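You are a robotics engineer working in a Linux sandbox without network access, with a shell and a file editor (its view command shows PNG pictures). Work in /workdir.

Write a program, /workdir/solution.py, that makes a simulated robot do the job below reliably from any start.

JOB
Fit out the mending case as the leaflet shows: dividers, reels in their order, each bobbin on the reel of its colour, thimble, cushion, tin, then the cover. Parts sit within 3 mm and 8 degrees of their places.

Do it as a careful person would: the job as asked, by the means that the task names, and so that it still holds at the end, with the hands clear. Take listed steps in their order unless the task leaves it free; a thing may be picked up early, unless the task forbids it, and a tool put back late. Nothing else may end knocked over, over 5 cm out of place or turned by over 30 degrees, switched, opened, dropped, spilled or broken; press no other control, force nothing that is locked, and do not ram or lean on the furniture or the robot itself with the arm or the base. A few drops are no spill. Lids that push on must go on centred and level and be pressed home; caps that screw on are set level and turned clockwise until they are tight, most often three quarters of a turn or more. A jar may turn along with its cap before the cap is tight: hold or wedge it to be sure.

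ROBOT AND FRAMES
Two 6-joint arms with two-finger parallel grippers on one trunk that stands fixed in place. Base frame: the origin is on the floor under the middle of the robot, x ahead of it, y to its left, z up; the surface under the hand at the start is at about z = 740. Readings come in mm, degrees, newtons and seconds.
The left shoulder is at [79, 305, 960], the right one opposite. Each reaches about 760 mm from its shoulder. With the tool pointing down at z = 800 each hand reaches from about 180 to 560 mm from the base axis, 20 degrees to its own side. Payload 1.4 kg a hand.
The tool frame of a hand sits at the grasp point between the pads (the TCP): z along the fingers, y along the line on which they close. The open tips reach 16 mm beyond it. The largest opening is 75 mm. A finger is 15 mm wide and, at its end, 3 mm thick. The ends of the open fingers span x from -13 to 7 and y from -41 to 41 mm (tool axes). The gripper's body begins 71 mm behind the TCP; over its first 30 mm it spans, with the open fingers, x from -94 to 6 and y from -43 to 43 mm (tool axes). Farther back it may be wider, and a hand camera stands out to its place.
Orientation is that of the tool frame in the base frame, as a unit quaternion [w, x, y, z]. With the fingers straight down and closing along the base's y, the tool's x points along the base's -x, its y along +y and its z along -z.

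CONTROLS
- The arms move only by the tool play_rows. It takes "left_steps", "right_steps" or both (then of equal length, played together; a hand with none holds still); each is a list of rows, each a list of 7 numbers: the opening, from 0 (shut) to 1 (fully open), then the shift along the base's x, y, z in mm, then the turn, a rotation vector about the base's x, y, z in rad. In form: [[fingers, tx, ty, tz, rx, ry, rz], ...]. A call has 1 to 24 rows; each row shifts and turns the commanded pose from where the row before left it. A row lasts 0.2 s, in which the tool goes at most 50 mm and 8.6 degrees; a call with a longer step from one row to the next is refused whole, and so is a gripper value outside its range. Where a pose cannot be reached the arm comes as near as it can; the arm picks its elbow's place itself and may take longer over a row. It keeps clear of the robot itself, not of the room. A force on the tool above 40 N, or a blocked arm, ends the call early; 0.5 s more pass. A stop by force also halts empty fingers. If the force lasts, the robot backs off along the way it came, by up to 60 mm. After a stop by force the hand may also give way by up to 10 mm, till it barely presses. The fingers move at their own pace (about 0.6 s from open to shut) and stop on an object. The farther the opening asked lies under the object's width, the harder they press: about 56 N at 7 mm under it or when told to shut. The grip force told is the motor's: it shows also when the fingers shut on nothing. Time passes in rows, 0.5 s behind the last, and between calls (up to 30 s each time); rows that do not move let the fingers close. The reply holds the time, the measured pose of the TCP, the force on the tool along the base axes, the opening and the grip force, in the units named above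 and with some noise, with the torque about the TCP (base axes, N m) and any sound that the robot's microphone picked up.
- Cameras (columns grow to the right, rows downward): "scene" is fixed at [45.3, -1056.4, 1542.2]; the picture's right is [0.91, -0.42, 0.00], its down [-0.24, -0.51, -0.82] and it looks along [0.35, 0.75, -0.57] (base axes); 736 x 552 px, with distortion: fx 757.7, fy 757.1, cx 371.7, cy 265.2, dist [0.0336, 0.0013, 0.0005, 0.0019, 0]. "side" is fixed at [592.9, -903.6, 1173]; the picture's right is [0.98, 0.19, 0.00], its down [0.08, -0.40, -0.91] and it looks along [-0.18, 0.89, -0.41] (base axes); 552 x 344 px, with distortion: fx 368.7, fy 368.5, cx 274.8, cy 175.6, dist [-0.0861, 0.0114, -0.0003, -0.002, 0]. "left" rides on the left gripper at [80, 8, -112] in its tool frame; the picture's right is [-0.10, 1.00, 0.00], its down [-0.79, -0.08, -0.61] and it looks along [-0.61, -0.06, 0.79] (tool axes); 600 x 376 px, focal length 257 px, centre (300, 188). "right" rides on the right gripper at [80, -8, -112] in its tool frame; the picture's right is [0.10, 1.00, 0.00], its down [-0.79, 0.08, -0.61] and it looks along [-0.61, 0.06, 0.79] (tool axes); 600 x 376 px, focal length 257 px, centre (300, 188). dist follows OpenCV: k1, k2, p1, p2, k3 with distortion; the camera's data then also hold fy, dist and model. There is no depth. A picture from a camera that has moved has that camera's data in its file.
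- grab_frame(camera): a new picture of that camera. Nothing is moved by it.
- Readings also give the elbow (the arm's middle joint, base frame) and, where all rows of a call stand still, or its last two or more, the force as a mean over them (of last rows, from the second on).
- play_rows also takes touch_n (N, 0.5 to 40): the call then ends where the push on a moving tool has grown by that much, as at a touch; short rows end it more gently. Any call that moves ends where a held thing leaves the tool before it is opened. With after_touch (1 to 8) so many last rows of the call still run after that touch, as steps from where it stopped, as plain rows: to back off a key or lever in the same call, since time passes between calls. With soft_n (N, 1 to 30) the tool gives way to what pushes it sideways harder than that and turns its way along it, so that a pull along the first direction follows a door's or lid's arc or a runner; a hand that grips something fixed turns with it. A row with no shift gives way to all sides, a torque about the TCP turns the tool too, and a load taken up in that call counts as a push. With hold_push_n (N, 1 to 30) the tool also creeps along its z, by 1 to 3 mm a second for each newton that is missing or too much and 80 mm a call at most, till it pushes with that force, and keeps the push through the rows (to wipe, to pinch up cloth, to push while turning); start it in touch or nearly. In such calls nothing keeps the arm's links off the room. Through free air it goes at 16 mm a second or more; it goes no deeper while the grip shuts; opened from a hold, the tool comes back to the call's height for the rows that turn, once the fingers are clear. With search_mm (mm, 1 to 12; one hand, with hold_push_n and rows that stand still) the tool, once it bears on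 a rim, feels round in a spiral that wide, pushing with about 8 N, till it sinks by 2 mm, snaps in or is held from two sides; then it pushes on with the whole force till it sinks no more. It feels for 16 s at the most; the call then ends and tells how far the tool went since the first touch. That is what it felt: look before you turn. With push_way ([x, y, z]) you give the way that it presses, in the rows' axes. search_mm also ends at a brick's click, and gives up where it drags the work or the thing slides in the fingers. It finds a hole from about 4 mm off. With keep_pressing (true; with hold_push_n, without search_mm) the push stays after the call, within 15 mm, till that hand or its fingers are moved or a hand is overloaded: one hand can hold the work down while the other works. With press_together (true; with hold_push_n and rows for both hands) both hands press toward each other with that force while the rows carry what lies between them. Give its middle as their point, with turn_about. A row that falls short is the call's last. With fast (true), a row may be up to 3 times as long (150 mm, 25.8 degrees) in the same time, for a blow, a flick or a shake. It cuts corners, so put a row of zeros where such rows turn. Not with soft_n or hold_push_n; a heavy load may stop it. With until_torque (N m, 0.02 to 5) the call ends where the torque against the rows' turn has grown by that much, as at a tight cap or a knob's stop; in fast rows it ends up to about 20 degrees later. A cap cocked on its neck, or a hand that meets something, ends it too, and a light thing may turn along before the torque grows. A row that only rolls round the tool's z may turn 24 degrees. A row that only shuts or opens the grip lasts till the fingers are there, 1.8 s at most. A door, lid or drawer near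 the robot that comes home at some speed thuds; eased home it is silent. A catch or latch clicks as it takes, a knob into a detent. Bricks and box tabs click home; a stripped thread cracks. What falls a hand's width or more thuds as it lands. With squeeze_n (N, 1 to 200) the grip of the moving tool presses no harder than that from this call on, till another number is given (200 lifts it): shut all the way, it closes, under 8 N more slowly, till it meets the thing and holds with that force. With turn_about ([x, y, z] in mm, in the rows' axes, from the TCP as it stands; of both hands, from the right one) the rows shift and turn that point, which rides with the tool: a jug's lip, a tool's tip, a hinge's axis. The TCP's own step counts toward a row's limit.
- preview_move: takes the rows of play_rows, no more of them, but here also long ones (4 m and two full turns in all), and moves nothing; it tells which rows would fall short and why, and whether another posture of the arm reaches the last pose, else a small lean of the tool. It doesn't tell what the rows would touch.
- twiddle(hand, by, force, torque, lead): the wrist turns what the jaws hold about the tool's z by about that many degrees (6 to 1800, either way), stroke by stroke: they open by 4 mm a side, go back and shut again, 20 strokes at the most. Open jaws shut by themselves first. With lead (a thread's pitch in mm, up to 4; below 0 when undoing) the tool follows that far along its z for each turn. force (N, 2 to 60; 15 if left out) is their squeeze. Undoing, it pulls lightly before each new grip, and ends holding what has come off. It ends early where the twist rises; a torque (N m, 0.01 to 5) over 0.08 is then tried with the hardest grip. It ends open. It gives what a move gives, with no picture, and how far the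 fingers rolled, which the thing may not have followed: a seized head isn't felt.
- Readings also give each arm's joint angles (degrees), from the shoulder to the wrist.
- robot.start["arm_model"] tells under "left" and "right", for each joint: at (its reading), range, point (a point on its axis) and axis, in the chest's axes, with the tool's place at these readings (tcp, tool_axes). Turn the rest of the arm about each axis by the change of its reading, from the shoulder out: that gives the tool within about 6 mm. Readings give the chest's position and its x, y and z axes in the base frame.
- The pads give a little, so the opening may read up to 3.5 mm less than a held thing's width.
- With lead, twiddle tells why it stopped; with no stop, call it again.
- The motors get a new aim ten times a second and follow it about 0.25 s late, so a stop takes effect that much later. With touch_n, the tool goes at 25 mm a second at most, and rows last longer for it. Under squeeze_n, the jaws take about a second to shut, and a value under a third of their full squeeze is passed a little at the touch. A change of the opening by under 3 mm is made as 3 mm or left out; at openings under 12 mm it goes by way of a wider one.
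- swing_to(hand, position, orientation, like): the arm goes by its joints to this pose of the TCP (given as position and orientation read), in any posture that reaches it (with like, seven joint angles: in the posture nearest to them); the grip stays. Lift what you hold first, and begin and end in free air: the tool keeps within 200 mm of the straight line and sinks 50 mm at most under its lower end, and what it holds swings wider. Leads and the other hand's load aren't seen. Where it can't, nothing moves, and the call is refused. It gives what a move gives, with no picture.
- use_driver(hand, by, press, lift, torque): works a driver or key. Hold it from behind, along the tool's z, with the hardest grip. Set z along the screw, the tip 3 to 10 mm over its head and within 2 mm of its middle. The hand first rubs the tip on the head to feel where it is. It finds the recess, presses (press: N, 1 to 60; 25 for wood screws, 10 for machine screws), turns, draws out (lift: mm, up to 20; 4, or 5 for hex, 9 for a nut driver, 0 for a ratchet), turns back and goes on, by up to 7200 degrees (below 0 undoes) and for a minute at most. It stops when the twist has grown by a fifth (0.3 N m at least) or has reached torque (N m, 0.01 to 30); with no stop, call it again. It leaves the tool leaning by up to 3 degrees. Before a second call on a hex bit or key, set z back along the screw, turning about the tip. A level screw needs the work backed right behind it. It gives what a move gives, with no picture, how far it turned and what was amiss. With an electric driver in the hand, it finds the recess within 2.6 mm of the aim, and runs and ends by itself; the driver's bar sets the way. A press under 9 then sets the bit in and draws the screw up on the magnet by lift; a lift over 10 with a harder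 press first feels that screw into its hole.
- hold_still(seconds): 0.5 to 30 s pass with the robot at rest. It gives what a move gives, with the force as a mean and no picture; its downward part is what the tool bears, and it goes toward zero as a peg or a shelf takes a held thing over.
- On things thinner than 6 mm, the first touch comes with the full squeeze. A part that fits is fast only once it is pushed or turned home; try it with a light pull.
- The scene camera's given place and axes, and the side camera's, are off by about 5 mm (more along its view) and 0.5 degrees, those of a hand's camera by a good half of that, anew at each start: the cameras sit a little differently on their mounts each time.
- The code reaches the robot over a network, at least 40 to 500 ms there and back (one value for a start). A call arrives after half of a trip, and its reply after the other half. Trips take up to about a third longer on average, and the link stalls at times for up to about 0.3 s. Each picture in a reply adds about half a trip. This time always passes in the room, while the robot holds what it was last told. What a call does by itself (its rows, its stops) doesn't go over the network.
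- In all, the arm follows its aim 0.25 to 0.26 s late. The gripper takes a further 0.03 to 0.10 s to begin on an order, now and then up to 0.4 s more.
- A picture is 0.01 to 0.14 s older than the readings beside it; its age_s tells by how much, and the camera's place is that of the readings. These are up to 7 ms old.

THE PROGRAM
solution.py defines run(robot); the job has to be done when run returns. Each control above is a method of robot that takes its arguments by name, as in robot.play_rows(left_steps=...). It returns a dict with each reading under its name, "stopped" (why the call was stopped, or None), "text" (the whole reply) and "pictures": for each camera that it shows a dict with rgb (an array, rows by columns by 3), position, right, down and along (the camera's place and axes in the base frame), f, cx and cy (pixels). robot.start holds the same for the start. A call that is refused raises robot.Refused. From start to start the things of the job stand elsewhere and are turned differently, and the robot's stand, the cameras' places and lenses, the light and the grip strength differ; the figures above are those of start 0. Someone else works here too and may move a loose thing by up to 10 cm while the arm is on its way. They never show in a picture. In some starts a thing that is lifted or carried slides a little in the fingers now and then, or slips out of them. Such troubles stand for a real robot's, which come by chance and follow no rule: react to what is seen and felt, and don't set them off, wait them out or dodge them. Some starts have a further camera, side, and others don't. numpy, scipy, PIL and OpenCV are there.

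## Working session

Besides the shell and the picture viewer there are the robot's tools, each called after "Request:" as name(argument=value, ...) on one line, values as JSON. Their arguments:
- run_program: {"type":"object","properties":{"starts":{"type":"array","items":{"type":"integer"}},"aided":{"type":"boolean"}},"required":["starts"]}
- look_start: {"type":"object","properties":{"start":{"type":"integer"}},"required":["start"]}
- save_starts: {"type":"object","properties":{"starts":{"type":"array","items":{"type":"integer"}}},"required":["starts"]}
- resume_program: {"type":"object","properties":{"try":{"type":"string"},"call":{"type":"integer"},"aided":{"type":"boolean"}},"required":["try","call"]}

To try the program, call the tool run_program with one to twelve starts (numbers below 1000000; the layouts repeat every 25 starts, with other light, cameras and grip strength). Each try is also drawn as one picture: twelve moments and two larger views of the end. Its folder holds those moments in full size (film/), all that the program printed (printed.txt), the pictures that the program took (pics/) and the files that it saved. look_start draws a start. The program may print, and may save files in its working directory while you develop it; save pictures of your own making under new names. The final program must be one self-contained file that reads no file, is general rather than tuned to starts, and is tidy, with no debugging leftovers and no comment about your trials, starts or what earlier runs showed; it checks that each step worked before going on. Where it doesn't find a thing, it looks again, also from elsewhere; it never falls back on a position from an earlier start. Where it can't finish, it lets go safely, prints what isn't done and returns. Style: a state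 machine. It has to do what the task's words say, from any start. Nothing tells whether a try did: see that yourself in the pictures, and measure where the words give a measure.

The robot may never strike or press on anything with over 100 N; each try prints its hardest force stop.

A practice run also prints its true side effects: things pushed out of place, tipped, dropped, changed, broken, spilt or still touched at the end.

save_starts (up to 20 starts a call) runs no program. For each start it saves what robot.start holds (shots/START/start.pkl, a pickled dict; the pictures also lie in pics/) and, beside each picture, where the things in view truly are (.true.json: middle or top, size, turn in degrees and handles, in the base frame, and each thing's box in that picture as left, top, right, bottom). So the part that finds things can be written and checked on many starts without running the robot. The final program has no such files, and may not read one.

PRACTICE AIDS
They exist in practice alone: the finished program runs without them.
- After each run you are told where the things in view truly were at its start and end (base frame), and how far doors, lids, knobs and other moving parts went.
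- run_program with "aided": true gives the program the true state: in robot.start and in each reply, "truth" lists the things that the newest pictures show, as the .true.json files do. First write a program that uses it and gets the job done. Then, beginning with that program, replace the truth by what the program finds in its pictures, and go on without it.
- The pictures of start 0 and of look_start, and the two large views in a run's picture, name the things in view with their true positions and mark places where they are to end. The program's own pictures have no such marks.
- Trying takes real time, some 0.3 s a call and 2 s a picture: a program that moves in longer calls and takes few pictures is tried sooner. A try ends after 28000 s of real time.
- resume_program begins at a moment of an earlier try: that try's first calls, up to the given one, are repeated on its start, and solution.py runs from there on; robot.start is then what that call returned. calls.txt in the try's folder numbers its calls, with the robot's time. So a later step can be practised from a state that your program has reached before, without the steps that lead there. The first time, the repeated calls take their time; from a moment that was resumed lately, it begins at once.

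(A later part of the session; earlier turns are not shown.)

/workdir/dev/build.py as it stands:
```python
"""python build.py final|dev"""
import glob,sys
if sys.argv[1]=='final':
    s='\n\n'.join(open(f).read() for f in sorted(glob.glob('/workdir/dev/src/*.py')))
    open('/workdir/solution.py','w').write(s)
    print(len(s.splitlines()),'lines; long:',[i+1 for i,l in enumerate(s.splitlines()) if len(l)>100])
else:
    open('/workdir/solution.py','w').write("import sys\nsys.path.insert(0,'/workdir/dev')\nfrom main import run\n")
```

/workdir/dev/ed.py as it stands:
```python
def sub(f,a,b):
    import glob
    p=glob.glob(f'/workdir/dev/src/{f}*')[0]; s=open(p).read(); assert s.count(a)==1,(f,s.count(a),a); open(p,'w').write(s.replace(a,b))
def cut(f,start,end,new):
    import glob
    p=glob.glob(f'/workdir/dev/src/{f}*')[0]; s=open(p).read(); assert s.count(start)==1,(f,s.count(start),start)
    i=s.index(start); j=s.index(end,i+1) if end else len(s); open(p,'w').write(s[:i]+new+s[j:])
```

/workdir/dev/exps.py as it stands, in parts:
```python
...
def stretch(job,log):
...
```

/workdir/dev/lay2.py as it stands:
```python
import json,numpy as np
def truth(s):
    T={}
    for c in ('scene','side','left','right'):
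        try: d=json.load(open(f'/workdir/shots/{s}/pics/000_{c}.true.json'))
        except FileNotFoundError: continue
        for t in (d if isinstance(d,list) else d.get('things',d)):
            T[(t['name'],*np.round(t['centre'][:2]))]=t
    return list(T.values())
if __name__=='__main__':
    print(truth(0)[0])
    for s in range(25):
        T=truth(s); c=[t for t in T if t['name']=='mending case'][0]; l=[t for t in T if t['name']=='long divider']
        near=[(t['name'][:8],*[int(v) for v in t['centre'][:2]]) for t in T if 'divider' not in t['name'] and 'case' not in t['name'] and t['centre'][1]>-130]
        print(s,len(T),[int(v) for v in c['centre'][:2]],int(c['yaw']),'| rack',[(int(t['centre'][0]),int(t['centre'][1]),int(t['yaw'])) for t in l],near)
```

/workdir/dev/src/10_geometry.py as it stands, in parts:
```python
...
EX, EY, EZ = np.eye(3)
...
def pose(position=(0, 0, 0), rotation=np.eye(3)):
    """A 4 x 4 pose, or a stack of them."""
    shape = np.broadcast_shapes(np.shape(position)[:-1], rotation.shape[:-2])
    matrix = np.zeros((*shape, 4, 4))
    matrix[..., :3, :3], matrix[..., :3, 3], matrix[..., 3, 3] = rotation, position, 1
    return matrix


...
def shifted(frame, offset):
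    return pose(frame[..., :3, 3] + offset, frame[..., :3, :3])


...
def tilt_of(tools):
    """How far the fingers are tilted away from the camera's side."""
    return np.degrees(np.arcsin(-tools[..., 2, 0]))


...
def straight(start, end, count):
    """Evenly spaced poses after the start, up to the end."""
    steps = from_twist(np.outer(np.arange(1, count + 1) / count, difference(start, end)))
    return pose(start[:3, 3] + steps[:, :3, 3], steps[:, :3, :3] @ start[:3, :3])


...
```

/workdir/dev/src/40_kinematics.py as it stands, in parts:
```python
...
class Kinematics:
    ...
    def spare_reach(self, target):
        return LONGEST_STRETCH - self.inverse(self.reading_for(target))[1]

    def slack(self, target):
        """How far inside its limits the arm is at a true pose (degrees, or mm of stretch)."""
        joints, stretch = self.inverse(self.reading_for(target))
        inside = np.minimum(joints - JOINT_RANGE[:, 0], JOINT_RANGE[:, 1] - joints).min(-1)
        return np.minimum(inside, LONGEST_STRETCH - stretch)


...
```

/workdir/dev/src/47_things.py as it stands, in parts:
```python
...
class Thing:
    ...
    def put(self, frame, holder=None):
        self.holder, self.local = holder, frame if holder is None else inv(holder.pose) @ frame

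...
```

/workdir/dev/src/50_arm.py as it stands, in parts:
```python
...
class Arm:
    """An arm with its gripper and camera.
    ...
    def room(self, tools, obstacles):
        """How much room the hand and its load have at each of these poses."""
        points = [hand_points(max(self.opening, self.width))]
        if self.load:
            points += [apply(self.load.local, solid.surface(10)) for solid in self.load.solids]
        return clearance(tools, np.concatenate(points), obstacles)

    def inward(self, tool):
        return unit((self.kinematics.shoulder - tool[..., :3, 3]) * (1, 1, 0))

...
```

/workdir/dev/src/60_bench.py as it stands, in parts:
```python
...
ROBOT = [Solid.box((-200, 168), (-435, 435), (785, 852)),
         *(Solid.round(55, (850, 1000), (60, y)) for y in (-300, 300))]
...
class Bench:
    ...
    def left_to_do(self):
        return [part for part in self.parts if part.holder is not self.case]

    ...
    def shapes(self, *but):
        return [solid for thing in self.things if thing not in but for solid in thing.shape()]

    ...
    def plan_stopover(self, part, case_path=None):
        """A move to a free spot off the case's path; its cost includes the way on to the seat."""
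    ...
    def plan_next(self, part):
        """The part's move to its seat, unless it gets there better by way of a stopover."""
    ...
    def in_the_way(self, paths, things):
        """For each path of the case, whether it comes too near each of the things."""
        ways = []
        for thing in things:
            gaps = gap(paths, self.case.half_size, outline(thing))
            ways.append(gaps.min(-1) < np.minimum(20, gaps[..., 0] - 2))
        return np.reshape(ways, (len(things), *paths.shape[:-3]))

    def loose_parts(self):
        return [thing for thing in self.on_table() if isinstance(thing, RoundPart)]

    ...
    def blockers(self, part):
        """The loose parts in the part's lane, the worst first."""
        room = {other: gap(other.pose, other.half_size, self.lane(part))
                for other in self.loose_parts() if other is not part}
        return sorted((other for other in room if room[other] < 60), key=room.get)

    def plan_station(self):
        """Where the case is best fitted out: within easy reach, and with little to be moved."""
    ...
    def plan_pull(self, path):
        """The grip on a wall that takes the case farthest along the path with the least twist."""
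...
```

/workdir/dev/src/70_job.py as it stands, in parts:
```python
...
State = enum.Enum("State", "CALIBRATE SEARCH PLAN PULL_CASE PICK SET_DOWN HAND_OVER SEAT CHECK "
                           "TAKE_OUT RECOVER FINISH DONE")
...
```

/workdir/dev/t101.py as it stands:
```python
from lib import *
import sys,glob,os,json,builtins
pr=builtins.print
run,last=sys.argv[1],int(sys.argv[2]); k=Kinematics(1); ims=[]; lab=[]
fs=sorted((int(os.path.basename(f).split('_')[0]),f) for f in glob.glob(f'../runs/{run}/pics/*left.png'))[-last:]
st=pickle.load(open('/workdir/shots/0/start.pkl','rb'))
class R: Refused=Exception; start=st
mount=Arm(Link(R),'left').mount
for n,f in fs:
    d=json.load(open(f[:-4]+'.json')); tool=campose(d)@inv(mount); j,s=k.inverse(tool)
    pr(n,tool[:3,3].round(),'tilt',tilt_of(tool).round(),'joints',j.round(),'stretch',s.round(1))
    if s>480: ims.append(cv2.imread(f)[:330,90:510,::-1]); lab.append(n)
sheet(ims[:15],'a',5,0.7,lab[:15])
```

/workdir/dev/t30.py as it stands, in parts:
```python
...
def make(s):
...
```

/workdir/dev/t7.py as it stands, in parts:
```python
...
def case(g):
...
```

```bash
cd /workdir/dev; cat src/70_job.py
```

```text
# ---------------------------------------------------------------- the job

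State = enum.Enum("State", "CALIBRATE SEARCH PLAN PULL_CASE PICK SET_DOWN HAND_OVER SEAT CHECK "
                           "TAKE_OUT RECOVER FINISH DONE")

# Views as (swivel, tilt, distance), and the points of the table to look at as (x, y, tilt).
CALIBRATION_VIEWS = ((0, 5, 260), (55, 0, 260), (25, 25, 280), (-25, 25, 280), (-55, 0, 260),
                     (0, 30, 380))
TABLE_POINTS = ((660, 100, 15), (660, 290, 15), (660, 480, 15), (480, 480, 5), (480, 290, 5),
                (480, 100, 5), (300, 100, 0), (300, 290, 0), (300, 480, 0))
CHECK_VIEWS = (None, (45, 15, 200), (-45, 15, 200), (0, 15, 240))
PLANS_PER_PART, PLANS_PER_REVIEW, SETBACKS_PER_PART, RESEATINGS = 40, 4, 10, 2
SEATED_WITHIN = 4.3


class Job:
    """The state machine. Each state is the method of its name, which returns the next state."""

    def __init__(self, robot):
        self.link = Link(robot)
        self.arms = [Arm(self.link, "right"), Arm(self.link, "left")]
        self.bench = Bench(self.arms)
        self.case = self.bench.case
        self.calibrated, self.station, self.move, self.pull = False, None, None, None
        self.last_seen, self.confirmed = {}, set()
        self.plans, self.setbacks = collections.Counter(), collections.Counter()
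        self.attempts, self.doubts = collections.Counter(), collections.Counter()
        self.unchecked, self.grip_spoilt = False, False

    def run(self):
        state = State.CALIBRATE
        while state is not State.DONE:
            state = self.step(state)

    def step(self, state):
        try:
            return getattr(self, state.name.lower())()
        except Setback as setback:
            print(f"{state.name}: {setback}")
            stage = len(self.bench.left_to_do())
            self.setbacks[stage] += 1
            self.grip_spoilt |= state is State.SEAT and self.setbacks[stage] > 2
            if self.setbacks[stage] > SETBACKS_PER_PART + 2:
                return self.report()
            giving_up = self.setbacks[stage] > SETBACKS_PER_PART
            return State.FINISH if giving_up else State.RECOVER

    # ---- states

    def calibrate(self):
        """Learn each arm's errors from several views of the case."""
        calibration, landmark = Calibration(self.arms), None
        for arm in self.arms:
            for least_support, place in ((0.85, (400, 250)), (0.75, (330, 450)), (0.6, (500, 150))):
                if arm.find_fingers(least_support):
                    break
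                self.look_at(arm, place * np.array([1, arm.sign]), 0, 0, 340)
            else:
                raise Setback(f"the {arm.side} hand's camera does not show its fingers")
        for arm in self.arms:
            self.glimpse_case(arm)
            views = 0
            for view in CALIBRATION_VIEWS:
                picture = self.look_at(arm, self.case.pose[:2, 3], *view)
                before, fit = self.case.pose, self.case.fit_roughly(picture)
                if not fit:
                    self.glimpse_case(arm)
                    continue
                if landmark is None or views and norm(difference(before, fit.pose)[3:5]) > 25:
                    landmark = calibration.new_landmark(fit.pose)
                calibration.add(landmark, arm, picture, fit)
                calibration.solve()
                self.case.put(standing(*calibration.landmarks[landmark]))
                views += 1
            if views < 4:
                raise Setback(f"the {arm.side} hand saw too little of the case")
        self.calibrated = True
        return State.SEARCH

    def search(self):
        """Find what is missing: first where it was last seen, then all over the table."""
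        bench = self.bench
        for pictures in self.ways_to_look():
            for thing in bench.missing():
                find = thing.find_again if thing in self.last_seen else thing.find
                if find(pictures, bench.screens(thing)):
                    was = self.last_seen.pop(thing, np.eye(4))
                    if thing in bench.parts and norm((was - thing.pose)[:2, 3]) < 8:
                        self.confirmed.add(thing)
            if not bench.missing():
                if bench.area is None:
                    bench.mark_area()
                return State.PLAN
        raise Setback("not found: " + ", ".join(thing.name for thing in bench.missing()))

    def plan(self):
        bench = self.bench
        if not self.calibrated:
            return State.CALIBRATE
        if bench.missing():
            return State.SEARCH
        if self.unchecked:
            return State.CHECK
        if not bench.left_to_do():
            return State.FINISH
        due = bench.left_to_do()[0]
        self.plans[due] += 1
        if self.plans[due] > PLANS_PER_PART:
            raise Setback(f"there is no headway with the {due.name}")
        for part in (arm.load for arm in self.arms if arm.load):
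            if part.toppled or part is due and not self.grip_spoilt:
                return self.begin(part, bench.plan_next(part))
            return self.begin(part, bench.plan_stopover(part))
        for part in (part for part in bench.parts if part.toppled):
            return self.begin(part, bench.plan_next(part))
        review = self.station is None or self.plans[due] % PLANS_PER_REVIEW == 0
        if review or norm(difference(self.station, self.case.pose)) > 12:
            path = bench.plan_station()
            if path is not None:
                loose = bench.loose_parts()
                for part in itertools.compress(loose, bench.in_the_way(path, loose)):
                    return self.begin(part, bench.plan_stopover(part, path))
                self.pull = bench.plan_pull(path)
                return State.PULL_CASE
            self.station = self.case.pose
        move = bench.plan_next(due)
        for part in () if move else bench.blockers(due):
            return self.begin(part, bench.plan_stopover(part))
        return self.begin(due, move)

    def pull_case(self):
        """Slide the case over the table by one of its walls."""
        _, arm, grip, path = self.pull
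        self.take_hold(arm, self.case, grip)
        for stop in np.array_split(path[1:], len(path) // 6 + 1):
            arm.glide(stop[-1] @ grip, 10)
            self.case.put(arm.pose @ inv(grip))
            self.measure(arm, self.case)
            if norm(difference(stop[-1], self.case.pose) * (2, 2, 2, 1, 1, 1)) > 22:
                break
        self.let_go(arm, self.case)
        self.measure(arm, self.case)
        return State.PLAN

    def pick(self):
        _, arm, part, source, grip, _, state = self.move
        if arm.load is not part:
            part.turn_to(source)
            self.take_hold(arm, part, grip)
            slide = to_twist(inv(arm.pose) @ part.pose @ grip) * (0, 1, 0, 1, 0, 1)
            part.put(arm.pose @ from_twist(slide) @ inv(grip), arm)
            arm.load, self.grip_spoilt = part, False
            arm.glide(arm.raised(arm.pose, 12), 6)
            arm.glide(arm.raised(arm.pose, 25), 13)
            self.measure_load(arm, arm.look())
        return state

    def set_down(self):
        _, arm, part, _, _, spot, _ = self.move
        self.go(arm, arm.raised(spot @ inv(part.local), 30))
        self.measure_load(arm, arm.look())
        arm.glide(shifted(spot, 8 * EZ) @ inv(part.local), 12)
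        arm.glide(shifted(spot, -(4 if self.grip_spoilt else 1.5) * EZ) @ inv(part.local), 4)
        part.come_to_rest()
        self.let_go(arm, part)
        self.measure(arm, part)
        return State.PLAN

    def hand_over(self):
        """Hold a divider up by its edges, so that the other hand can take it by its faces."""
        _, giver, part, _, _, target, _ = self.move
        taker, = set(self.arms) - {giver}
        self.go(giver, target @ inv(part.local))
        self.feel_load(giver)
        taker.set_jaws(36)
        taker.travel(part.pose @ pose(70 * EZ) @ part.offered, self.bench.obstacles(taker))
        for rise, tries in ((HOVER, 0), (0, 2)):
            part.follow(taker.look(), self.bench.screens(part))
            taker.settle(part.pose @ pose(rise * EZ) @ part.offered, [PINCH], 1.3, tries)
        taker.set_jaws(0, squeeze_n=part.squeeze)
        if not self.grips(taker, part.thickness):
            self.back_off(taker, 36)
            raise Setback(f"the {taker.side} hand missed the {part.name}")
        part.put(taker.pose @ inv(part.offered), taker)
        part.rest, giver.load, taker.load, self.grip_spoilt = UPRIGHT, None, part, True
        self.back_off(giver, 44)
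        return State.PLAN

    def seat(self):
        """Lower the part into its place, watching the case from the hand that holds the part."""
        _, arm, part, _, _, seat, _ = self.move
        self.go(arm, self.holding_at(shifted(seat, part.approach * EZ)))
        for _ in range(part.tries_per_grip):
            self.measure_load(arm, self.measure(arm, self.case))
            offset = part.offsets[self.attempts[part] % len(part.offsets)]
            over_entry, *stages = seat @ standing(*offset, 0) @ part.way_in()
            self.line_up(over_entry)
            self.attempts[part] += 1
            if self.lower(stages):
                arm.glide(arm.pose)
                part.put(self.case.pose @ seat, self.case)
                self.unchecked = True
                self.let_go(arm, part)
                return State.CHECK
            self.draw_out()
        self.grip_spoilt = True
        raise Setback(f"the {part.name} does not go in")

    def check(self):
        """See that the part sits where it should, now that the hand has let go."""
        _, arm, part, *_ = self.move
        case_seen = False
        for view in CHECK_VIEWS:
            picture = self.look_at(arm, part.pose[:2, 3], *view) if view else arm.look()
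            if self.case.follow(picture, self.bench.screens(self.case)):
                case_seen = True
                if part.sits(picture, self.bench.screens(part)):
                    print(f"in place: {part.name}")
                    self.unchecked = False
                    return State.PLAN
        if not case_seen:
            self.lose(self.case)
            raise Setback("the case is not where it was")
        self.unchecked = False
        self.doubts[part] += 1
        print(f"not seen in its place: {part.name}")
        return State.TAKE_OUT if self.doubts[part] <= RESEATINGS else State.PLAN

    def take_out(self):
        """Take a part that doesn't sit right out again, with the grip that let go of it."""
        _, arm, part, _, grip, _, _ = self.move
        self.go(arm, arm.raised(part.pose @ grip, 60))
        self.measure(arm, self.case)
        arm.settle(arm.raised(part.pose @ grip, HOVER), [PINCH], 1.3, 2)
        arm.settle(part.pose @ grip, [PINCH], 1.3, 2)
        arm.set_jaws(0, squeeze_n=part.squeeze)
        if not self.grips(arm, part.width):
            self.lose(part)
            raise Setback(f"the {part.name} is not in the case")
        part.put(arm.pose @ inv(grip), arm)
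        arm.load, self.grip_spoilt = part, True
        self.draw_out()
        return State.PLAN

    def recover(self):
        """Take stock of what the hands hold, and bring them up into free air."""
        for arm in self.arms:
            if arm.load and not self.grips(arm, arm.load.width):
                self.lose(arm.load)
                arm.load = None
            if not arm.load and arm.opening == 0:
                arm.set_jaws(max(arm.width + 10, 20))
            rise = TABLE + 125 - arm.pose[2, 3]
            if rise > 5:
                arm.glide(arm.raised(arm.pose, rise), 15)
        return State.PLAN

    def finish(self):
        """Put down what is still held, and take the hands away."""
        for arm in self.arms:
            if arm.load:
                while self.last_seen:
                    Thing.put(*self.last_seen.popitem())
                self.begin(arm.load, self.bench.plan_stopover(arm.load))
                self.set_down()
        for arm in self.arms:
            arm.travel(arm.rest, self.bench.obstacles(arm))
        return self.report()

    def report(self):
        doubtful = [part for part, count in self.doubts.items() if count > RESEATINGS]
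        names = [part.name for part in (*doubtful, *self.bench.left_to_do())]
        print("not done: " + ", ".join(names) if names else "the case is fitted out")
        return State.DONE

    # ---- looking

    def go(self, arm, target):
        """Move an arm, once the other one is out of the way."""
        for other in self.arms:
            if other is not arm and norm(difference(other.pose, other.rest)[3:]) > 40:
                other.travel(other.rest, self.bench.obstacles(other))
        arm.travel(target, self.bench.obstacles(arm))

    def look_at(self, arm, place, swivel, tilt, distance):
        point, obstacles = np.array([*place, TABLE]), self.bench.obstacles(arm)
        self.go(arm, arm.viewpoint(point, obstacles, swivel, tilt, distance))
        return arm.look()

    def glimpse_case(self, arm):
        """Find the case roughly, with an arm whose errors aren't known yet."""
        for place in ((540, 40), (680, 40), (400, 40), (540, 240 * arm.sign)):
            picture = self.look_at(arm, place, 0, 10, 340)
            fits = [self.case.fit_roughly(picture, guess)
                    for guess in self.case.guesses([picture], ())]
            if any(fits):
                best = max(filter(None, fits), key=lambda fit: fit.merit)
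                self.case.put(levelled(best.pose))
                return
        raise Setback("the case is not in sight")

    def ways_to_look(self):
        """Ever wider sets of pictures to search in."""
        for place in [frame[:3, 3] for frame in self.last_seen.values()]:
            arm = min(self.arms, key=lambda arm: arm.reach_to(place) + 150 * bool(arm.load))
            yield [self.look_at(arm, place[:2], swivel, 15, 280) for swivel in (-25, 25)]
        for swivel, back in ((0, 0), (30, 60), (-30, -60)):
            yield [self.look_at(arm, (x - back, y * arm.sign), swivel, tilt, 280)
                   for arm in self.arms[::-1] for x, y, tilt in TABLE_POINTS]

    def lose(self, thing):
        self.last_seen[thing], thing.rest = thing.pose, UPRIGHT
        thing.put(None)

    def measure(self, arm, thing):
        """Measure a thing anew, twice if it isn't as expected, and return the picture.

        One that was just confirmed from elsewhere needn't show well.
        """
        for allowed in (4, np.inf):
            before, picture = thing.pose, arm.look()
            seen = thing.follow(picture, self.bench.screens(thing)) or thing in self.confirmed
            if seen and norm(difference(before, thing.pose)[3:]) < allowed:
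                return picture
        self.lose(self.bench.rack if thing.holder is self.bench.rack else thing)
        raise Setback(f"the {thing.name} is not where it was")

    def feel_load(self, arm):
        if not self.grips(arm, arm.load.width):
            raise Setback(f"the {arm.load.name} has slipped out")

    def measure_load(self, arm, picture):
        self.feel_load(arm)
        if not arm.load.toppled:
            arm.load.follow_in_hand(picture, self.bench.screens(arm.load))

    # ---- handling

    def begin(self, part, move):
        if not move:
            self.station = None
            if part.holder is None:
                self.lose(part)
            raise Setback(f"no way was found to move the {part.name}")
        self.move = move
        return State.PICK

    @staticmethod
    def grips(arm, width):
        return width - min(4.5, 0.6 * width) < arm.width < width + 2.5

    def take_hold(self, arm, thing, grip):
        arm.set_jaws(thing.opening)
        self.go(arm, arm.raised(thing.pose @ grip, 70))
        for rise, tries in ((HOVER, 0), (0, 2)):
            before = thing.pose
            self.measure(arm, thing)
            if norm(difference(before, thing.pose)[3:]) > 15:
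                raise Setback(f"the {thing.name} has been moved")
            arm.settle(arm.raised(thing.pose @ grip, rise), [PINCH], 1.3, tries)
        self.confirmed.discard(thing)
        arm.set_jaws(0, squeeze_n=thing.squeeze)
        if not self.grips(arm, thing.width):
            raise Setback(f"the fingers missed the {thing.name}")

    def let_go(self, arm, thing):
        arm.set_jaws(thing.release)
        arm.load = None
        arm.glide(arm.raised(arm.pose, 15), 8)
        arm.glide(arm.raised(arm.pose, 50), 25)

    @staticmethod
    def back_off(arm, opening):
        arm.set_jaws(opening)
        arm.glide(arm.pose @ pose(-60 * EZ), 12)

    def holding_at(self, aim):
        """The tool's pose that holds the part at an aim in the case's frame."""
        return self.case.pose @ aim @ inv(self.move.part.local)

    def height_over(self, aim):
        return apply(inv(self.case.pose), self.move.part.pose[:3, 3])[2] - aim[2, 3]

    def sight(self, aim):
        """How far the held part is out of line with an aim in the case."""
        arm, part = self.move.arm, self.move.part
        self.measure(arm, self.case)
        self.feel_load(arm)
        off = apply(inv(self.case.pose @ aim) @ part.pose, part.contacts) - part.contacts
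        return norm(off[:, :2], axis=1).max()

    def line_up(self, aim):
        """Bring the part to the aim, as nearly in line as the joints' friction allows."""
        arm, part = self.move.arm, self.move.part
        for allowed in (1.0, 1.3, 1.6):
            arm.settle(self.holding_at(aim), apply(part.local, part.contacts), allowed, 3)
            if self.sight(aim) < allowed + 0.3:
                return

    def lower(self, stages):
        """Lower the part into its seat by stages; False if it catches on the way."""
        _, arm, part, _, _, seat, _ = self.move
        for stage in stages:
            arm.glide(self.holding_at(stage), 4)
            if stage[2, 3] > seat[2, 3] and self.height_over(stage) > 0.4 * part.nudge:
                return False
        self.sight(seat)
        return self.height_over(seat) < SEATED_WITHIN

    def draw_out(self):
        _, arm, part, _, _, seat, _ = self.move
        arm.glide(shifted(arm.pose, (part.approach - self.height_over(seat)) * EZ), 8)


def run(robot):
    Job(robot).run()
```

```bash
cd /workdir/dev; python t101.py 046_start154 22; ls ../runs/046_start154 ../runs/046_start154/film; cat src/40_kinematics.py src/35_hand.py; grep -n "class Cover" -A75 src/47_things.py
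```

```text
722 [495.  89. 856.] tilt 31.0 joints [-25.  33.  93.  23.   4.   8.] stretch 398.9
728 [497.  87. 837.] tilt 31.0 joints [-25.  35.  94.  20.   4.   8.] stretch 394.5
732 [498.  87. 816.] tilt 31.0 joints [-25.  38.  95.  16.   4.   8.] stretch 390.8
738 [501.  85. 878.] tilt 31.0 joints [-25.  33.  88.  28.   4.   8.] stretch 412.2
800 [600. 212. 846.] tilt 31.0 joints [-9. 48. 71. 30.  3.  7.] stretch 453.9
804 [596. 211. 800.] tilt 31.0 joints [-9. 51. 76. 22.  3.  7.] stretch 442.0
810 [597. 211. 806.] tilt 31.0 joints [-9. 50. 75. 23.  3.  7.] stretch 443.9
813 [520. -34. 860.] tilt 31.0 joints [-36.  53.  57.  39.  -1.  -2.] stretch 480.2
818 [525. -34. 841.] tilt 31.0 joints [-36.  55.  58.  35.  -1.  -2.] stretch 477.9
822 [524. -33. 820.] tilt 31.0 joints [-36.  56.  62.  31.  -1.  -2.] stretch 472.0
828 [528. -34. 883.] tilt 32.0 joints [-36.  54.  51.  44.  -1.  -2.] stretch 489.7
952 [790. 399. 917.] tilt 71.0 joints [ 7. 72. 32.  4. -3. -0.] stretch 509.6
954 [791. 399. 920.] tilt 72.0 joints [ 7. 72. 32.  4. -3. -0.] stretch 509.7
958 [800. 413. 917.] tilt 76.0 joints [ 8. 75. 32. -2. -2.  0.] stretch 509.8
960 [800. 413. 918.] tilt 76.0 joints [ 8. 75. 32. -2. -2.  0.] stretch 509.8
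967 [811. 412. 928.] tilt 86.0 joints [  6.  76.  35. -17. -13.  -1.] stretch 507.3
969 [810. 412. 923.] tilt 85.0 joints [  6.  76.  36. -17. -13.  -1.] stretch 506.8
972 [806. 408. 882.] tilt 85.0 joints [  5.  78.  41. -24. -13.  -1.] stretch 501.4
974 [806. 408. 882.] tilt 85.0 joints [  5.  78.  41. -24. -13.  -1.] stretch 501.4
981 [792. 407. 866.] tilt 81.0 joints [  6.  75.  49. -24. -13.  -1.] stretch 492.5
986 [ 605. -165.  872.] tilt 83.0 joints [-43.  67.  64. -34. -12.  -2.] stretch 466.9
993 [ 615. -171.  935.] tilt 88.0 joints [-43.  64.  62. -35. -13.  -2.] stretch 471.6
../runs/046_start154:
calls.txt
film
film.png
pics
printed.txt
solution.py

../runs/046_start154/film:
00_0s.png
01_35s.png
02_88s.png
03_125s.png
04_217s.png
05_304s.png
06_463s.png
07_636s.png
08_783s.png
09_915s.png
10_1129s.png
11_1272s.png
# ---------------------------------------------------------------- kinematics and calibration

UPPER_ARM, FOREARM, FOREARM_BEND, WRIST = 264.0, 252.2, 13.76, 74.0
WRIST_TO_TCP = np.array([44.0, 0.0, 166.3])
JOINT_RANGE = np.array([(-110, 110), (-25, 110), (30, 168), (-86, 86), (-84, 84), (-115, 115)])
LONGEST_STRETCH = 513.0

# What an arm's errors are expected to be and how widely they vary: the zeros of its six joints,
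# the pose of its stand, the pose of its gripper, and five ways in which it sags.
USUAL_ERRORS = np.r_[np.zeros(18), 0.35, 1.0, 0.9, 0.0, 0.0]
ERROR_SPREAD = np.r_[[2.0] * 6, 0.7, 1.0, 0.7, 5, 5, 5, [0.4] * 3, [1.5] * 3, 0.4, 0.5, 0.5, 2, 2]


class Kinematics:
    """One arm's geometry as its motors read it, and the errors by which it truly differs."""

    def __init__(self, sign):
        self.shoulder = np.array([60.0, 300.0 * sign, 960.0])
        self.errors = USUAL_ERRORS.copy()

    def forward(self, joints):
        swing, lift, elbow, pitch, lean, roll = np.moveaxis(joints, -1, 0)
        wrist = 20 * EX + sum(length * turn(EY, angle)[..., 2] for length, angle in (
            (UPPER_ARM, lift), (FOREARM, lift + elbow - FOREARM_BEND),
            (WRIST, lift + elbow + pitch)))
        rotation = turn(EY, lift + elbow + pitch) @ turn(EX, lean) @ turn(EZ, roll)
        stand = pose(self.shoulder, turn(EZ, swing))
        return stand @ pose(wrist + rotation @ WRIST_TO_TCP, rotation)

    def inverse(self, reading):
        """The joint angles for a pose as it is read, and how far the arm is stretched there."""
        rotation = reading[..., :3, :3]
        wrist = reading[..., :3, 3] - rotation @ WRIST_TO_TCP - self.shoulder
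        swing = bearing(wrist)
        hand = np.moveaxis(turn(EZ, -swing) @ rotation, (-2, -1), (0, 1))
        pitch, roll = np.arctan2(hand[0, 2], hand[2, 2]), np.arctan2(hand[1, 0], hand[1, 1])
        lean = np.arcsin(np.clip(-hand[1, 2], -1, 1))
        out = norm(wrist[..., :2], axis=-1) - 20 - WRIST * np.sin(pitch)
        up = wrist[..., 2] - WRIST * np.cos(pitch)
        stretch = np.hypot(out, up)
        cosine = (stretch ** 2 - UPPER_ARM ** 2 - FOREARM ** 2) / (2 * UPPER_ARM * FOREARM)
        bend = np.arccos(np.clip(cosine, -1, 1))
        lift = np.arctan2(out, up) - np.arctan2(FOREARM * np.sin(bend),
                                                UPPER_ARM + FOREARM * np.cos(bend))
        elbow = bend + np.radians(FOREARM_BEND)
        rest = np.degrees([lift, elbow, pitch % (2 * np.pi) - lift - elbow, lean, roll])
        return np.stack([swing, *rest], -1), stretch

    def true_pose(self, joints, errors=None):
        errors = self.errors if errors is None else errors
        _, lift, elbow, pitch, lean, _ = np.radians(np.moveaxis(joints, -1, 0))
        forearm, hand = np.sin(lift + elbow - np.radians(FOREARM_BEND)) - 1, lift + elbow + pitch
        sag, none = errors[18:], np.zeros_like(lift)
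        sag = np.stack([none, sag[0] * np.sin(lift) + sag[3] * forearm, sag[4] * forearm,
                        sag[1] * np.sin(hand), sag[2] * np.sin(lean) * np.cos(hand), none], -1)
        stand = pose(self.shoulder) @ from_twist(errors[6:12]) @ pose(-self.shoulder)
        return stand @ self.forward(joints + errors[:6] + sag) @ from_twist(errors[12:18])

    def truth_for(self, reading):
        joints, _ = self.inverse(reading)
        return self.true_pose(joints) @ inv(self.forward(joints)) @ reading

    def reading_for(self, target):
        reading = target
        for _ in range(4):
            reading = reading @ inv(self.truth_for(reading)) @ target
        return reading

    def spare_reach(self, target):
        return LONGEST_STRETCH - self.inverse(self.reading_for(target))[1]

    def slack(self, target):
        """How far inside its limits the arm is at a true pose (degrees, or mm of stretch)."""
        joints, stretch = self.inverse(self.reading_for(target))
        inside = np.minimum(joints - JOINT_RANGE[:, 0], JOINT_RANGE[:, 1] - joints).min(-1)
        return np.minimum(inside, LONGEST_STRETCH - stretch)


class Calibration:
    """Finds both arms' errors from what their cameras saw of things that stood still."""

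    def __init__(self, arms):
        self.arms, self.landmarks, self.sightings = arms, [], []

    def new_landmark(self, frame):
        self.landmarks.append([*frame[:2, 3], yaw_of(frame)])
        return len(self.landmarks) - 1

    def add(self, landmark, arm, picture, fit):
        tool = inv(fit.pose) @ picture.camera @ inv(arm.mount)
        carry = twists_into(tool)
        scatter = 0.5 * carry @ inv(fit.information + 1e-4 * np.eye(6)) @ carry.T
        scatter += np.diag([0.15] * 3 + [0.6] * 3) ** 2
        whiten = inv(np.linalg.cholesky(scatter))
        self.sightings.append((self.arms.index(arm), landmark, picture.joints, tool, whiten))

    def solve(self):
        which, landmark, joints, tool, whiten = map(np.array, zip(*self.sightings))
        split = len(self.arms) * len(USUAL_ERRORS)

        def misfit(values):
            errors, marks = values[:split].reshape(len(self.arms), -1), values[split:]
            x, y, yaw = marks.reshape(-1, 3)[landmark].T
            seen = pose(np.c_[x, y, np.full(len(x), TABLE)], turn(EZ, yaw)) @ tool
            for k, arm in enumerate(self.arms):
                own = which == k
                if own.any():
                    seen[own] = inv(arm.kinematics.true_pose(joints[own], errors[k])) @ seen[own]
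            off = np.einsum("nij,nj->ni", whiten, to_twist(seen))
            off /= (1 + (off ** 2).sum(1, keepdims=True) / 20) ** 0.4
            return np.r_[off.ravel(), ((errors - USUAL_ERRORS) / ERROR_SPREAD).ravel()]

        start = np.concatenate([*(arm.kinematics.errors for arm in self.arms), *self.landmarks])
        values = least_squares(misfit, start, x_scale="jac", max_nfev=15, ftol=1e-3).x
        for arm, errors in zip(self.arms, np.split(values[:split], len(self.arms))):
            arm.kinematics.errors = errors
        self.landmarks = list(values[split:].reshape(-1, 3))
# ---------------------------------------------------------------- the hand, in its tool frame

FULL_OPENING = 75.0
FINGER_SECTIONS = ((16, -6, 3), (0, -21, 5), (-30, -46, 15), (-55, -95, 29), (-72, -95, 29))
FINGERS = [[Solid([(x, side * y, z) for z, back, thickness in sections
                   for x in (back, 7.5) for y in (0, thickness)])
            for sections in (FINGER_SECTIONS[:3], FINGER_SECTIONS[2:])] for side in (-1, 1)]
PALM = Solid.box((-96, 12), (-58, 58), (-105, -55))
WRIST_BODY = [Solid.round(36, (-135, -100), (-44, 0)), Solid.round(84, (-205, -130), (-44, 0)),
              Solid.round(50, (-280, -205), (-44, 0)),
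              Solid.box((-10, 80), (-14, 14), (-130, -114)),
              Solid.box((-11, 11), (-22, 22), (-21, 2)).at(pose((80, 0, -112), turn(EY, -37.7)))]
FINGER_POINTS = [np.concatenate([tip.surface(5), root.surface(11)]) for tip, root in FINGERS]
BODY_POINTS = np.concatenate([solid.surface(18) for solid in (PALM, *WRIST_BODY)])


def hand_solids(opening):
    return [PALM] + [solid.at(pose(side * opening / 2 * EY))
                     for side, finger in zip((-1, 1), FINGERS) for solid in finger]


def hand_points(opening):
    return np.concatenate([BODY_POINTS, *(finger + side * opening / 2 * EY
                                          for side, finger in zip((-1, 1), FINGER_POINTS))])


def finger_outline():
    """The edges of the open fingers as the hand's own camera sees them."""
    outer = ((10, 2.37), (5, 3.28), (0, 4.2), (-10, 5.78), (-20, 9.21), (-30, 13.56),
             (-40, 17.7), (-50, 21.82))
    inner = ((8, -13.59), (3, -18.11), (-4, -22.8), (-12, -27.78), (-20, -32.86), (-30, -39.21))
    edges = []
    for side in (-1, 1):
        pad = np.array([1.8, side * FULL_OPENING / 2, -1.5])
        for corners, inward, step in (
                ([(6, side * y, z) for z, y in outer], -side * EY, 2.1),
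                ([(x, 0, z) for z, x in inner], EX, 2.1),
                ([(6, side * y, 12.95) for y in (0.8, 2.0)], -EZ, 0.4)):
            edges += [line(pad + a, pad + b, inward, -BRIGHT, (-EZ,), step)
                      for a, b in itertools.pairwise(corners)]
    return Model(edges)
320:class Cover(Part):
321-    solids = [Solid.box(*around_middle(130, 74.5), (0, COVER_HEIGHT)),
322-              Solid.round(13, (COVER_HEIGHT, KNOB_TOP))]
323-    spread, least_support, least_count = (0.3, 0.3, 3, 8, 8, 2), 0.57, 20
324-    least_support_in_hand = 0.55
325-    half_size, width, approach = (130, 74.5), 26.0, SPINDLE_TOP - FLOOR + 18
326-    nudge, press, steepest_seating = 15.0, 8.0, 26
327-    spread_in_hand, spread_in_seat = (0.4, 0.5, 3, 2, 0.4, 1), (1, 1, 0.5, 1, 1, 2)
328-    contacts = np.array(list(itertools.product((-128, 128), (-72, 72), [0])))
329-    grips = np.concatenate([
330-        pinches([(0, 0, z, yaw) for yaw in range(0, 180, 10)], tilts, 0) @ pose(deeper * EZ)
331-        for z, tilts, deeper in ((77, (*range(10, 71, 5), 73, 76), 4), (80, [79], 1))])
332-    offsets = ((0, 0, 0), (0, 0, 1), (0, 0, -1), (0, 0, 0), (2.5, 0, 0), (-2.5, 0, 0),
333-               (0, 0, 0), (0, 2.5, 0), (0, -2.5, 0), (0, 0, 0), (0, 0, 2), (0, 0, -2))
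334-
335-    @property
336-    def model(self):
337-        return COVER if self.holder else COVER_BY_ITS_KNOB
338-
339-    def contrast(self, pictures, frames, others):
340-        """How much greener the pictures are inside its outline than outside, for each frame."""
341-        contrast = np.zeros(len(frames))
342-        for picture in pictures:
343-            tint = np.where(picture.open_view(others), picture.tint(1.5), np.nan)
344-            for k, frame in enumerate(frames):
345-                edges = COVER.edges_seen_from(apply(inv(frame), picture.eye))
346-                inner, outer = (picture.pick(tint, apply(frame, edges[:, 0] + way * edges[:, 2]))
347-                                for way in (7, -7))
348-                contrast[k] += np.nansum((inner - outer) * (np.abs(inner - outer) < 0.11))
349-        return contrast
350-
351-    def guesses(self, pictures, others):
352-        knobs = top_view(pictures, knob_map, KNOB_TOP - 8, others)
353-        for cell in peaks(knobs - 0.01, 4, 30):
354-            frames = standing(*GRID[cell][:2], np.arange(0, 180, 2))
355-            contrast = self.contrast(pictures, frames, others)
356-            if contrast.max() > 1.2 * len(pictures) ** 0.6:
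357-                yield frames[np.argmax(contrast)]
358-
359-    def fit(self, picture, guess, others, reaches, *leeway):
360-        return super().fit(picture.tinted(), guess, others, (reaches[0] + 6, 10, 7, 5, 5), *leeway)
361-
362-
363-class RoundPart(Part):
364-    """A part that stands on a round foot; looks are the colours of its top and up its side."""
365-
366-    spread, least_support, least_count = (0.2, 0.2, 0.01, 6, 6, 0.7), 0.5, 8
367-    spread_in_hand, spread_in_seat = (0.3, 1, 0.01, 2, 1, 1.5), (1.5, 1.5, 0.01, 1.5, 1.5, 1.5)
368-    spread_from_low_down, squeeze = (0.2, 0.2, 0.01, 3, 3, 3), 25
369-    turns = standing(0, 0, np.arange(0, 360, 15), 0)
370-    contacts = np.zeros((1, 3))
371-
372-    def __init__(self, name, kind, top_colour, side_colours, place):
373-        super().__init__(name, pose(place), kind.entry)
374-        self.models, radius, height = kind.models, kind.radius, kind.height
375-        self.half_size, self.width = (radius, radius), 2 * radius
376-        self.solids = [Solid.round(radius + 0.3, (0, height))]
377-        self.grips = pinches([(0, 0, kind.held_at, 0)], (*range(5, 51, 5), 53, 54.5, 57), 2.5)
378-        self.topplings = [pose((-height / 2, 0, radius), turn(EY, 90)),
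379-                          pose(height * EZ, turn(EY, 180))][:len(kind.models) - 1]
380-        self.toppled_grips = pointing_down(height / 2 * EZ, 0, range(-180, 180, 5)) @ pose(-PINCH)
381-        self.looks = [(top_colour, True, 0.55 * radius, (height,), range(0, 360, 60)),
382-                      (top_colour, False, radius + 5, (height,), range(100, 261, 40)),
383-                      (top_colour, False, radius + 6, (0,), range(-80, 81, 40)),
384-                      *((colour, True, 0.95 * radius, heights, (-35, 0, 35))
385-                        for colour, heights in side_colours)]
386-
387-    def settings(self):
388-        """A quarter turn nearer to upright is best; it may lean a little, and drops into place."""
389-        nearer = self.topplings[0] if lean_of(self.rest) > 135 else UPRIGHT
390-        leanings = {lean: pose(rotation=turn(EY, lean)) @ nearer for lean in range(-24, 25, 8)}
391-        return [*super().settings(), *(
392-            (0.1 * lean ** 2, shifted(frame, -apply(frame, self.solids[0].corners).min(0) * EZ))
393-            for lean, frame in leanings.items())]
394-
395-    def likeness(self, picture, places, others):
```

```bash
cd /workdir/dev; cat t30.py; cat fake.py | head -120; grep -n "HOVER *=\|HOVER," src/*.py | head -3; nproc
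```

```text
"""planner dry run on the 25 layouts"""
from lib import *
from lay2 import truth
import time,sys
COV={0:(670,280,66,745,-149,-4.5),1:(720,352,141,772,-143,-4.5),6:(720,400,100,715,12,0),8:(725,405,128,823,-18,-3),11:(728,277,151,766,-127,4.5),13:(656,424,0,718,90,0),17:(800,283,71,841,-177,0)}
class R: Refused=Exception
def make(s):
    R.start=pickle.load(open(f'/workdir/shots/{s}/start.pkl','rb')); link=Link(R); arms=[Arm(link,'right'),Arm(link,'left')]; b=Bench(arms); T=truth(s)
    nm={'mending case':'case','long divider':'rack','pin cushion':'cushion','button tin':'tin'}
    for t in T:
        n=nm.get(t['name'],t['name'].replace('cotton ',''))
        for th in b.things:
            if th.name==n: th.put(standing(*t['centre'][:2],t['yaw']))
    if s in COV: c=COV[s]
    else:
        r=b.rack.pose[:2,3]; c=(r[0]+215,r[1]+20,100,max(max(t['centre'][0] for t in T)+75,b.case.pose[0,3]+170),-50,0)
    b.cover.put(standing(*c[:3])); b.leaflet.put(standing(*c[3:])); b.mark_area(); return b
def draw(b,img,col):
    for th in b.on_table():
        h=cv2.convexHull(((np.array([700,900])-outline(th)[:,::-1])/4*16).astype(np.int32)); cv2.polylines(img,[h],True,col,1,cv2.LINE_AA,4)
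if __name__=='__main__':
  ims=[]
  for s in eval(sys.argv[1]):
    b=make(s); t=time.time(); out=[]; img=np.zeros((180,340,3),np.uint8); draw(b,img,(255,255,255)); shown=False
    try:
      for it in range(40):
        if not b.left_to_do(): break
        path=None if shown else b.plan_station()
        if path is not None:
            L=b.loose_parts(); ob=[p for p,w in zip(L,b.in_the_way(path,L)) if w]
            if ob: m=b.plan_stopover(ob[0],path); m.part.put(m.target); out.append(f'clear {m.part.name} {m.arm.side[0]}{tilt_of(m.grip):.0f}')
            else: p=b.plan_pull(path); d=difference(p.path[0],p.path[-1]); b.case.put(p.path[-1]); out.append(f'PULL {p.arm.side[0]} {p.grip[:2,3].round()} t{tilt_of(p.grip):.0f} {d[2:5].round()} -> {b.case.pose[:2,3].round()} {len(p.path)}/{len(path)}')
            continue
        if not shown: draw(b,img,(0,255,0)); shown=True
        part=b.left_to_do()[0]; m=b.plan_next(part)
        if not m and b.blockers(part): part=b.blockers(part)[0]; m=b.plan_stopover(part,b.case.pose[None]); out.append('BLOCKER')
        if (m.state is State.SEAT): part.put(b.case.pose@m.target,b.case)
        else: part.put(m.target)
        if part is b.cover and not (m.state is State.SEAT): draw(b,img,(255,0,0))
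        out.append(f"{'' if (m.state is State.SEAT) else '~'}{part.name[:1]}{part.name.split()[-1][:2]}:{m.arm.side[0]}{tilt_of(m.grip):.0f}/{m.cost:.0f}")
    except Setback as e: out.append('SETBACK '+str(e))
    print(s,round(time.time()-t),' '.join(out),flush=True); ims.append(img)
  sheet(ims,'a',5,1,eval(sys.argv[1]))
"""kinematic stand-in for smoke tests: perfect moves, stale pictures"""
import pickle,numpy as np
from scipy.spatial.transform import Rotation as Ro
class Fake:
    class Refused(Exception): pass
    def __init__(s,st): s.start=pickle.load(open(f'/workdir/shots/{st}/start.pkl','rb')); s.r={k:v for k,v in s.start.items() if k!='pictures'}; s.r['stopped']=None; s.t=0
    def play_rows(s,**k):
        for side in('left','right'):
            for row in k.get(side+'_steps',[]):
                assert np.linalg.norm(row[1:4])<=50 and np.linalg.norm(row[4:])<=.15,row
                s.t+=.2; s.r[side+'_position']=np.add(s.r[side+'_position'],row[1:4]); s.r[side+'_width']=row[0]*75
                q=(Ro.from_rotvec(row[4:])*Ro.from_quat(np.roll(s.r[side+'_orientation'],-1))).as_quat(); s.r[side+'_orientation']=np.roll(q,1)
        return dict(s.r)
    def hold_still(s,**k): return dict(s.r)
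    def grab_frame(s,camera): return {'pictures':{camera:s.start['pictures'][camera]}}
src/47_things.py:4:PINCH, HOVER = np.array([1.0, 0.0, 12.0]), 25.0
src/60_bench.py:121:        cost = self.effort(arm, tools, HOVER, part.opening, solids)
src/60_bench.py:130:        there, rise, way_in, margin = self.shapes(part), HOVER, pose(8 * EZ)[None], 2
2
```

```bash
cd /workdir/dev; cat > t102.py <<'E'
"""room and stretch over far parts, with and without spare reach"""
from t30 import *
def raised2(self,tool,rise):
    poses = shifted(tool, rise * EZ + np.outer(np.arange(0, rise + 4, 3), self.inward(tool)))
    spare = self.kinematics.spare_reach(poses) - min(rise / 7, 10)
    return poses[np.argmax(np.minimum(self.kinematics.slack(poses), spare).clip(max=0))]
def rep(s,b,m):
    a=m.arm; tool=m.source@m.grip; a.opening=m.part.opening
    a.link.readings=dict(a.link.readings); a.link.readings[a.side+'_width']=a.opening
    if a.kinematics.spare_reach(shifted(tool,70*EZ))>10: return
    ob=b.shapes(m.part)+ROBOT
    o=[]
    for f in (Arm.raised,raised2):
        p,h=f(a,tool,70),f(a,tool,25)
        o.append(f"in {norm((p-tool)[:2,3]):3.0f}/{norm((h-tool)[:2,3]):3.0f} spare {a.kinematics.spare_reach(p):4.1f}/{a.kinematics.spare_reach(h):4.1f} room {a.room(np.array([p,*straight(p,h,4)]),ob).min():3.0f}")
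    print(s,m.part.name,a.side[0],f'{tilt_of(m.grip):.0f}',f'{a.kinematics.spare_reach(tool):.1f}',' | '.join(o),flush=True)
for s in eval(sys.argv[1]):
    b=make(s); shown=False
    for it in range(40):
        if not b.left_to_do(): break
        path=None if shown else b.plan_station()
        if path is not None:
            L=b.loose_parts(); ob=[p for p,w in zip(L,b.in_the_way(path,L)) if w]
            if ob: m=b.plan_stopover(ob[0],path); rep(s,b,m); m.part.put(m.target)
            else: p=b.plan_pull(path); b.case.put(p.path[-1])
            continue
        shown=True
        part=b.left_to_do()[0]; m=b.plan_next(part)
        if not m and b.blockers(part): part=b.blockers(part)[0]; m=b.plan_stopover(part,b.case.pose[None])
        rep(s,b,m)
        if (m.state is State.SEAT): part.put(b.case.pose@m.target,b.case)
        else: part.put(m.target)
E
(OMP_NUM_THREADS=1 timeout 280 python t102.py "range(0,12)" > /tmp/a.txt 2>&1 &) ; OMP_NUM_THREADS=1 timeout 280 python t102.py "range(12,25)" > /tmp/b.txt 2>&1; sleep 5; cat /tmp/a.txt /tmp/b.txt
```

```text
0 tin r 30 18.8 in   0/  0 spare  7.1/15.7 room  30 | in   6/  0 spare 12.9/15.7 room  30
0 cover l 35 20.5 in   0/  0 spare  3.6/15.6 room  30 | in   9/  0 spare 12.2/15.6 room  30
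0 cover l 20 21.8 in   0/  0 spare  2.1/15.8 room  30 | in   9/  0 spare 10.5/15.8 room  30
1 blue bobbin r 30 4.7 in   9/  0 spare  4.7/ 2.6 room  30 | in  15/  3 spare 10.6/ 5.6 room  30
1 cover l 20 22.8 in   0/  0 spare  3.0/16.8 room  30 | in   9/  0 spare 11.5/16.8 room  30
3 red reel l 30 13.7 in   0/  0 spare  2.9/11.0 room  30 | in   9/  0 spare 11.7/11.0 room  30
3 cover l 15 18.2 in   6/  0 spare  3.9/12.1 room  30 | in  15/  0 spare 12.3/12.1 room  30
5 red bobbin l 40 8.0 in   3/  0 spare  4.4/ 6.8 room  17 | in   9/  0 spare 10.3/ 6.8 room  17
5 cover l 45 24.2 in   0/  0 spare  9.9/20.2 room  30 | in   3/  0 spare 12.8/20.2 room  30
5 cover l 20 20.8 in   3/  0 spare  4.0/14.8 room  30 | in  12/  0 spare 12.4/14.8 room  30
6 cover r 20 29.8 in   0/  0 spare  9.8/23.7 room  30 | in   3/  0 spare 12.6/23.7 room  30
7 blue reel l 15 20.9 in   0/  0 spare  7.9/17.3 room  30 | in   3/  0 spare 10.8/17.3 room  30
7 black bobbin r 15 14.1 in   0/  0 spare  3.3/11.3 room  30 | in   9/  0 spare 12.0/11.3 room  30
7 cover l 25 24.4 in   0/  0 spare  5.2/18.6 room  30 | in   6/  0 spare 10.9/18.6 room  30
9 green bobbin r 25 18.3 in   0/  0 spare  8.4/15.9 room  30 | in   3/  0 spare 11.3/15.9 room  30
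10 cover l 20 29.3 in   0/  0 spare  9.3/23.2 room  30 | in   3/  0 spare 12.1/23.2 room  30
11 blue bobbin r 15 14.6 in   0/  0 spare  3.7/11.8 room  30 | in   9/  0 spare 12.5/11.8 room  30
11 tin r 25 16.4 in   0/  0 spare  3.8/13.0 room  30 | in   9/  0 spare 12.5/13.0 room  30
13 cover l 35 22.1 in   0/  0 spare  5.1/17.1 room  30 | in   6/  0 spare 10.8/17.1 room  30
14 thimble r 15 15.5 in   0/  0 spare  4.0/12.5 room  21 | in   9/  0 spare 12.8/12.5 room  21
14 cushion r 30 19.7 in   0/  0 spare  9.5/17.2 room  30 | in   3/  0 spare 12.4/17.2 room  30
14 cover l 45 22.4 in   0/  0 spare  8.3/18.5 room  30 | in   3/  0 spare 11.2/18.5 room  30
14 cover l 20 23.4 in   0/  0 spare  3.7/17.4 room  30 | in   9/  0 spare 12.1/17.4 room  30
15 black bobbin r 55 7.8 in   0/  0 spare  6.8/ 8.6 room  30 | in   6/  0 spare 12.8/ 8.6 room  30
16 thimble r 30 4.2 in   9/  3 spare  3.7/ 4.9 room  30 | in  18/  3 spare 12.5/ 4.9 room  30
16 cover l 45 18.5 in   0/  0 spare  4.6/14.6 room  30 | in   6/  0 spare 10.4/14.6 room  30
16 cover l 15 18.2 in   6/  0 spare  3.9/12.1 room  30 | in  15/  0 spare 12.3/12.1 room  30
17 blue bobbin r 30 5.6 in   6/  0 spare  2.7/ 3.5 room  30 | in  15/  3 spare 11.5/ 6.5 room  30
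17 thimble r 15 21.5 in   0/  0 spare  9.9/18.5 room  23 | in   3/  0 spare 12.8/18.5 room  23
17 cushion r 35 18.8 in   0/  0 spare  9.8/16.7 room  30 | in   3/  0 spare 12.7/16.7 room  30
17 cover l 70 10.3 in   0/  0 spare  7.7/10.5 room  30 | in   3/  0 spare 10.6/10.5 room  30
17 cover l 35 5.9 in  15/  3 spare  3.7/ 4.0 room  30 | in  24/  3 spare 12.3/ 4.0 room  30
18 cover l 25 22.6 in   0/  0 spare  3.5/16.9 room  30 | in   9/  0 spare 12.0/16.9 room  30
19 black reel l 25 19.3 in   0/  0 spare  7.4/16.2 room  30 | in   3/  0 spare 10.4/16.2 room  30
19 red bobbin r 30 3.6 in   9/  3 spare  3.6/ 4.5 room  30 | in  18/  3 spare 12.5/ 4.5 room  30
19 green bobbin r 30 6.9 in   6/  0 spare  3.9/ 4.8 room  30 | in  15/  0 spare 12.7/ 4.8 room  30
19 cover l 55 19.6 in   0/  0 spare  9.6/17.1 room  30 | in   3/  0 spare 12.5/17.1 room  30
19 cover l 25 6.7 in  15/  3 spare  2.4/ 4.0 room  30 | in  24/  3 spare 10.9/ 4.0 room  30
20 short divider 3 r 30 6.5 in   9/  0 spare  3.7/ 3.4 room  29 | in  18/  3 spare 12.4/ 6.4 room  29
20 green reel r 15 19.3 in   0/  0 spare  6.4/15.8 room  30 | in   6/  0 spare 12.2/15.8 room  30
20 cover l 25 8.8 in  15/  0 spare  4.4/ 3.2 room  30 | in  21/  3 spare 10.1/ 6.1 room  30
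21 cover l 20 29.8 in   0/  0 spare  9.8/23.7 room  30 | in   3/  0 spare 12.6/23.7 room  30
22 thimble r 20 16.5 in   0/  0 spare  5.4/13.6 room  30 | in   6/  0 spare 11.3/13.6 room  30
22 cover l 25 5.7 in  18/  3 spare  4.2/ 3.0 room  30 | in  27/  6 spare 12.7/ 5.9 room  30
24 black bobbin l 25 18.3 in   0/  0 spare  8.4/15.9 room  30 | in   3/  0 spare 11.3/15.9 room  30
24 cover l 25 13.6 in   9/  0 spare  3.3/ 7.9 room  30 | in  18/  0 spare 11.8/ 7.9 room  30
```

```bash
cd /workdir/dev; cp -r src old/src_046; python - <<'E'
from ed import sub
sub('50','''        """The pose so much higher, and nearer to the shoulder where the reach demands it."""
        poses = shifted(tool, rise * EZ + np.outer(np.arange(0, rise + 4, 3), self.inward(tool)))
        return poses[np.argmax(np.minimum(self.kinematics.slack(poses), 0))]
''','''        """The pose so much higher, and nearer to the shoulder where the reach demands it.

        The higher it is, the farther it keeps from full stretch.
        """
        poses = shifted(tool, rise * EZ + np.outer(np.arange(0, rise + 4, 3), self.inward(tool)))
        spare = self.kinematics.spare_reach(poses) - min(rise / 7, 10)
        return poses[np.argmax(np.minimum(self.kinematics.slack(poses), spare).clip(max=0))]
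''')
E
python build.py final; cd ..; diff solution.py dev/old/solution_046.py; python -c "import solution; print('imports')"; awk 'length>100' solution.py | wc -l; cp solution.py dev/old/solution_047.py
```

```text
2207 lines; long: []
1398,1401c1398
<         """The pose so much higher, and nearer to the shoulder where the reach demands it.
< 
<         The higher it is, the farther it keeps from full stretch.
<         """
---
>         """The pose so much higher, and nearer to the shoulder where the reach demands it."""
1403,1404c1400
<         spare = self.kinematics.spare_reach(poses) - min(rise / 7, 10)
<         return poses[np.argmax(np.minimum(self.kinematics.slack(poses), spare).clip(max=0))]
---
>         return poses[np.argmax(np.minimum(self.kinematics.slack(poses), 0))]
imports
0
```

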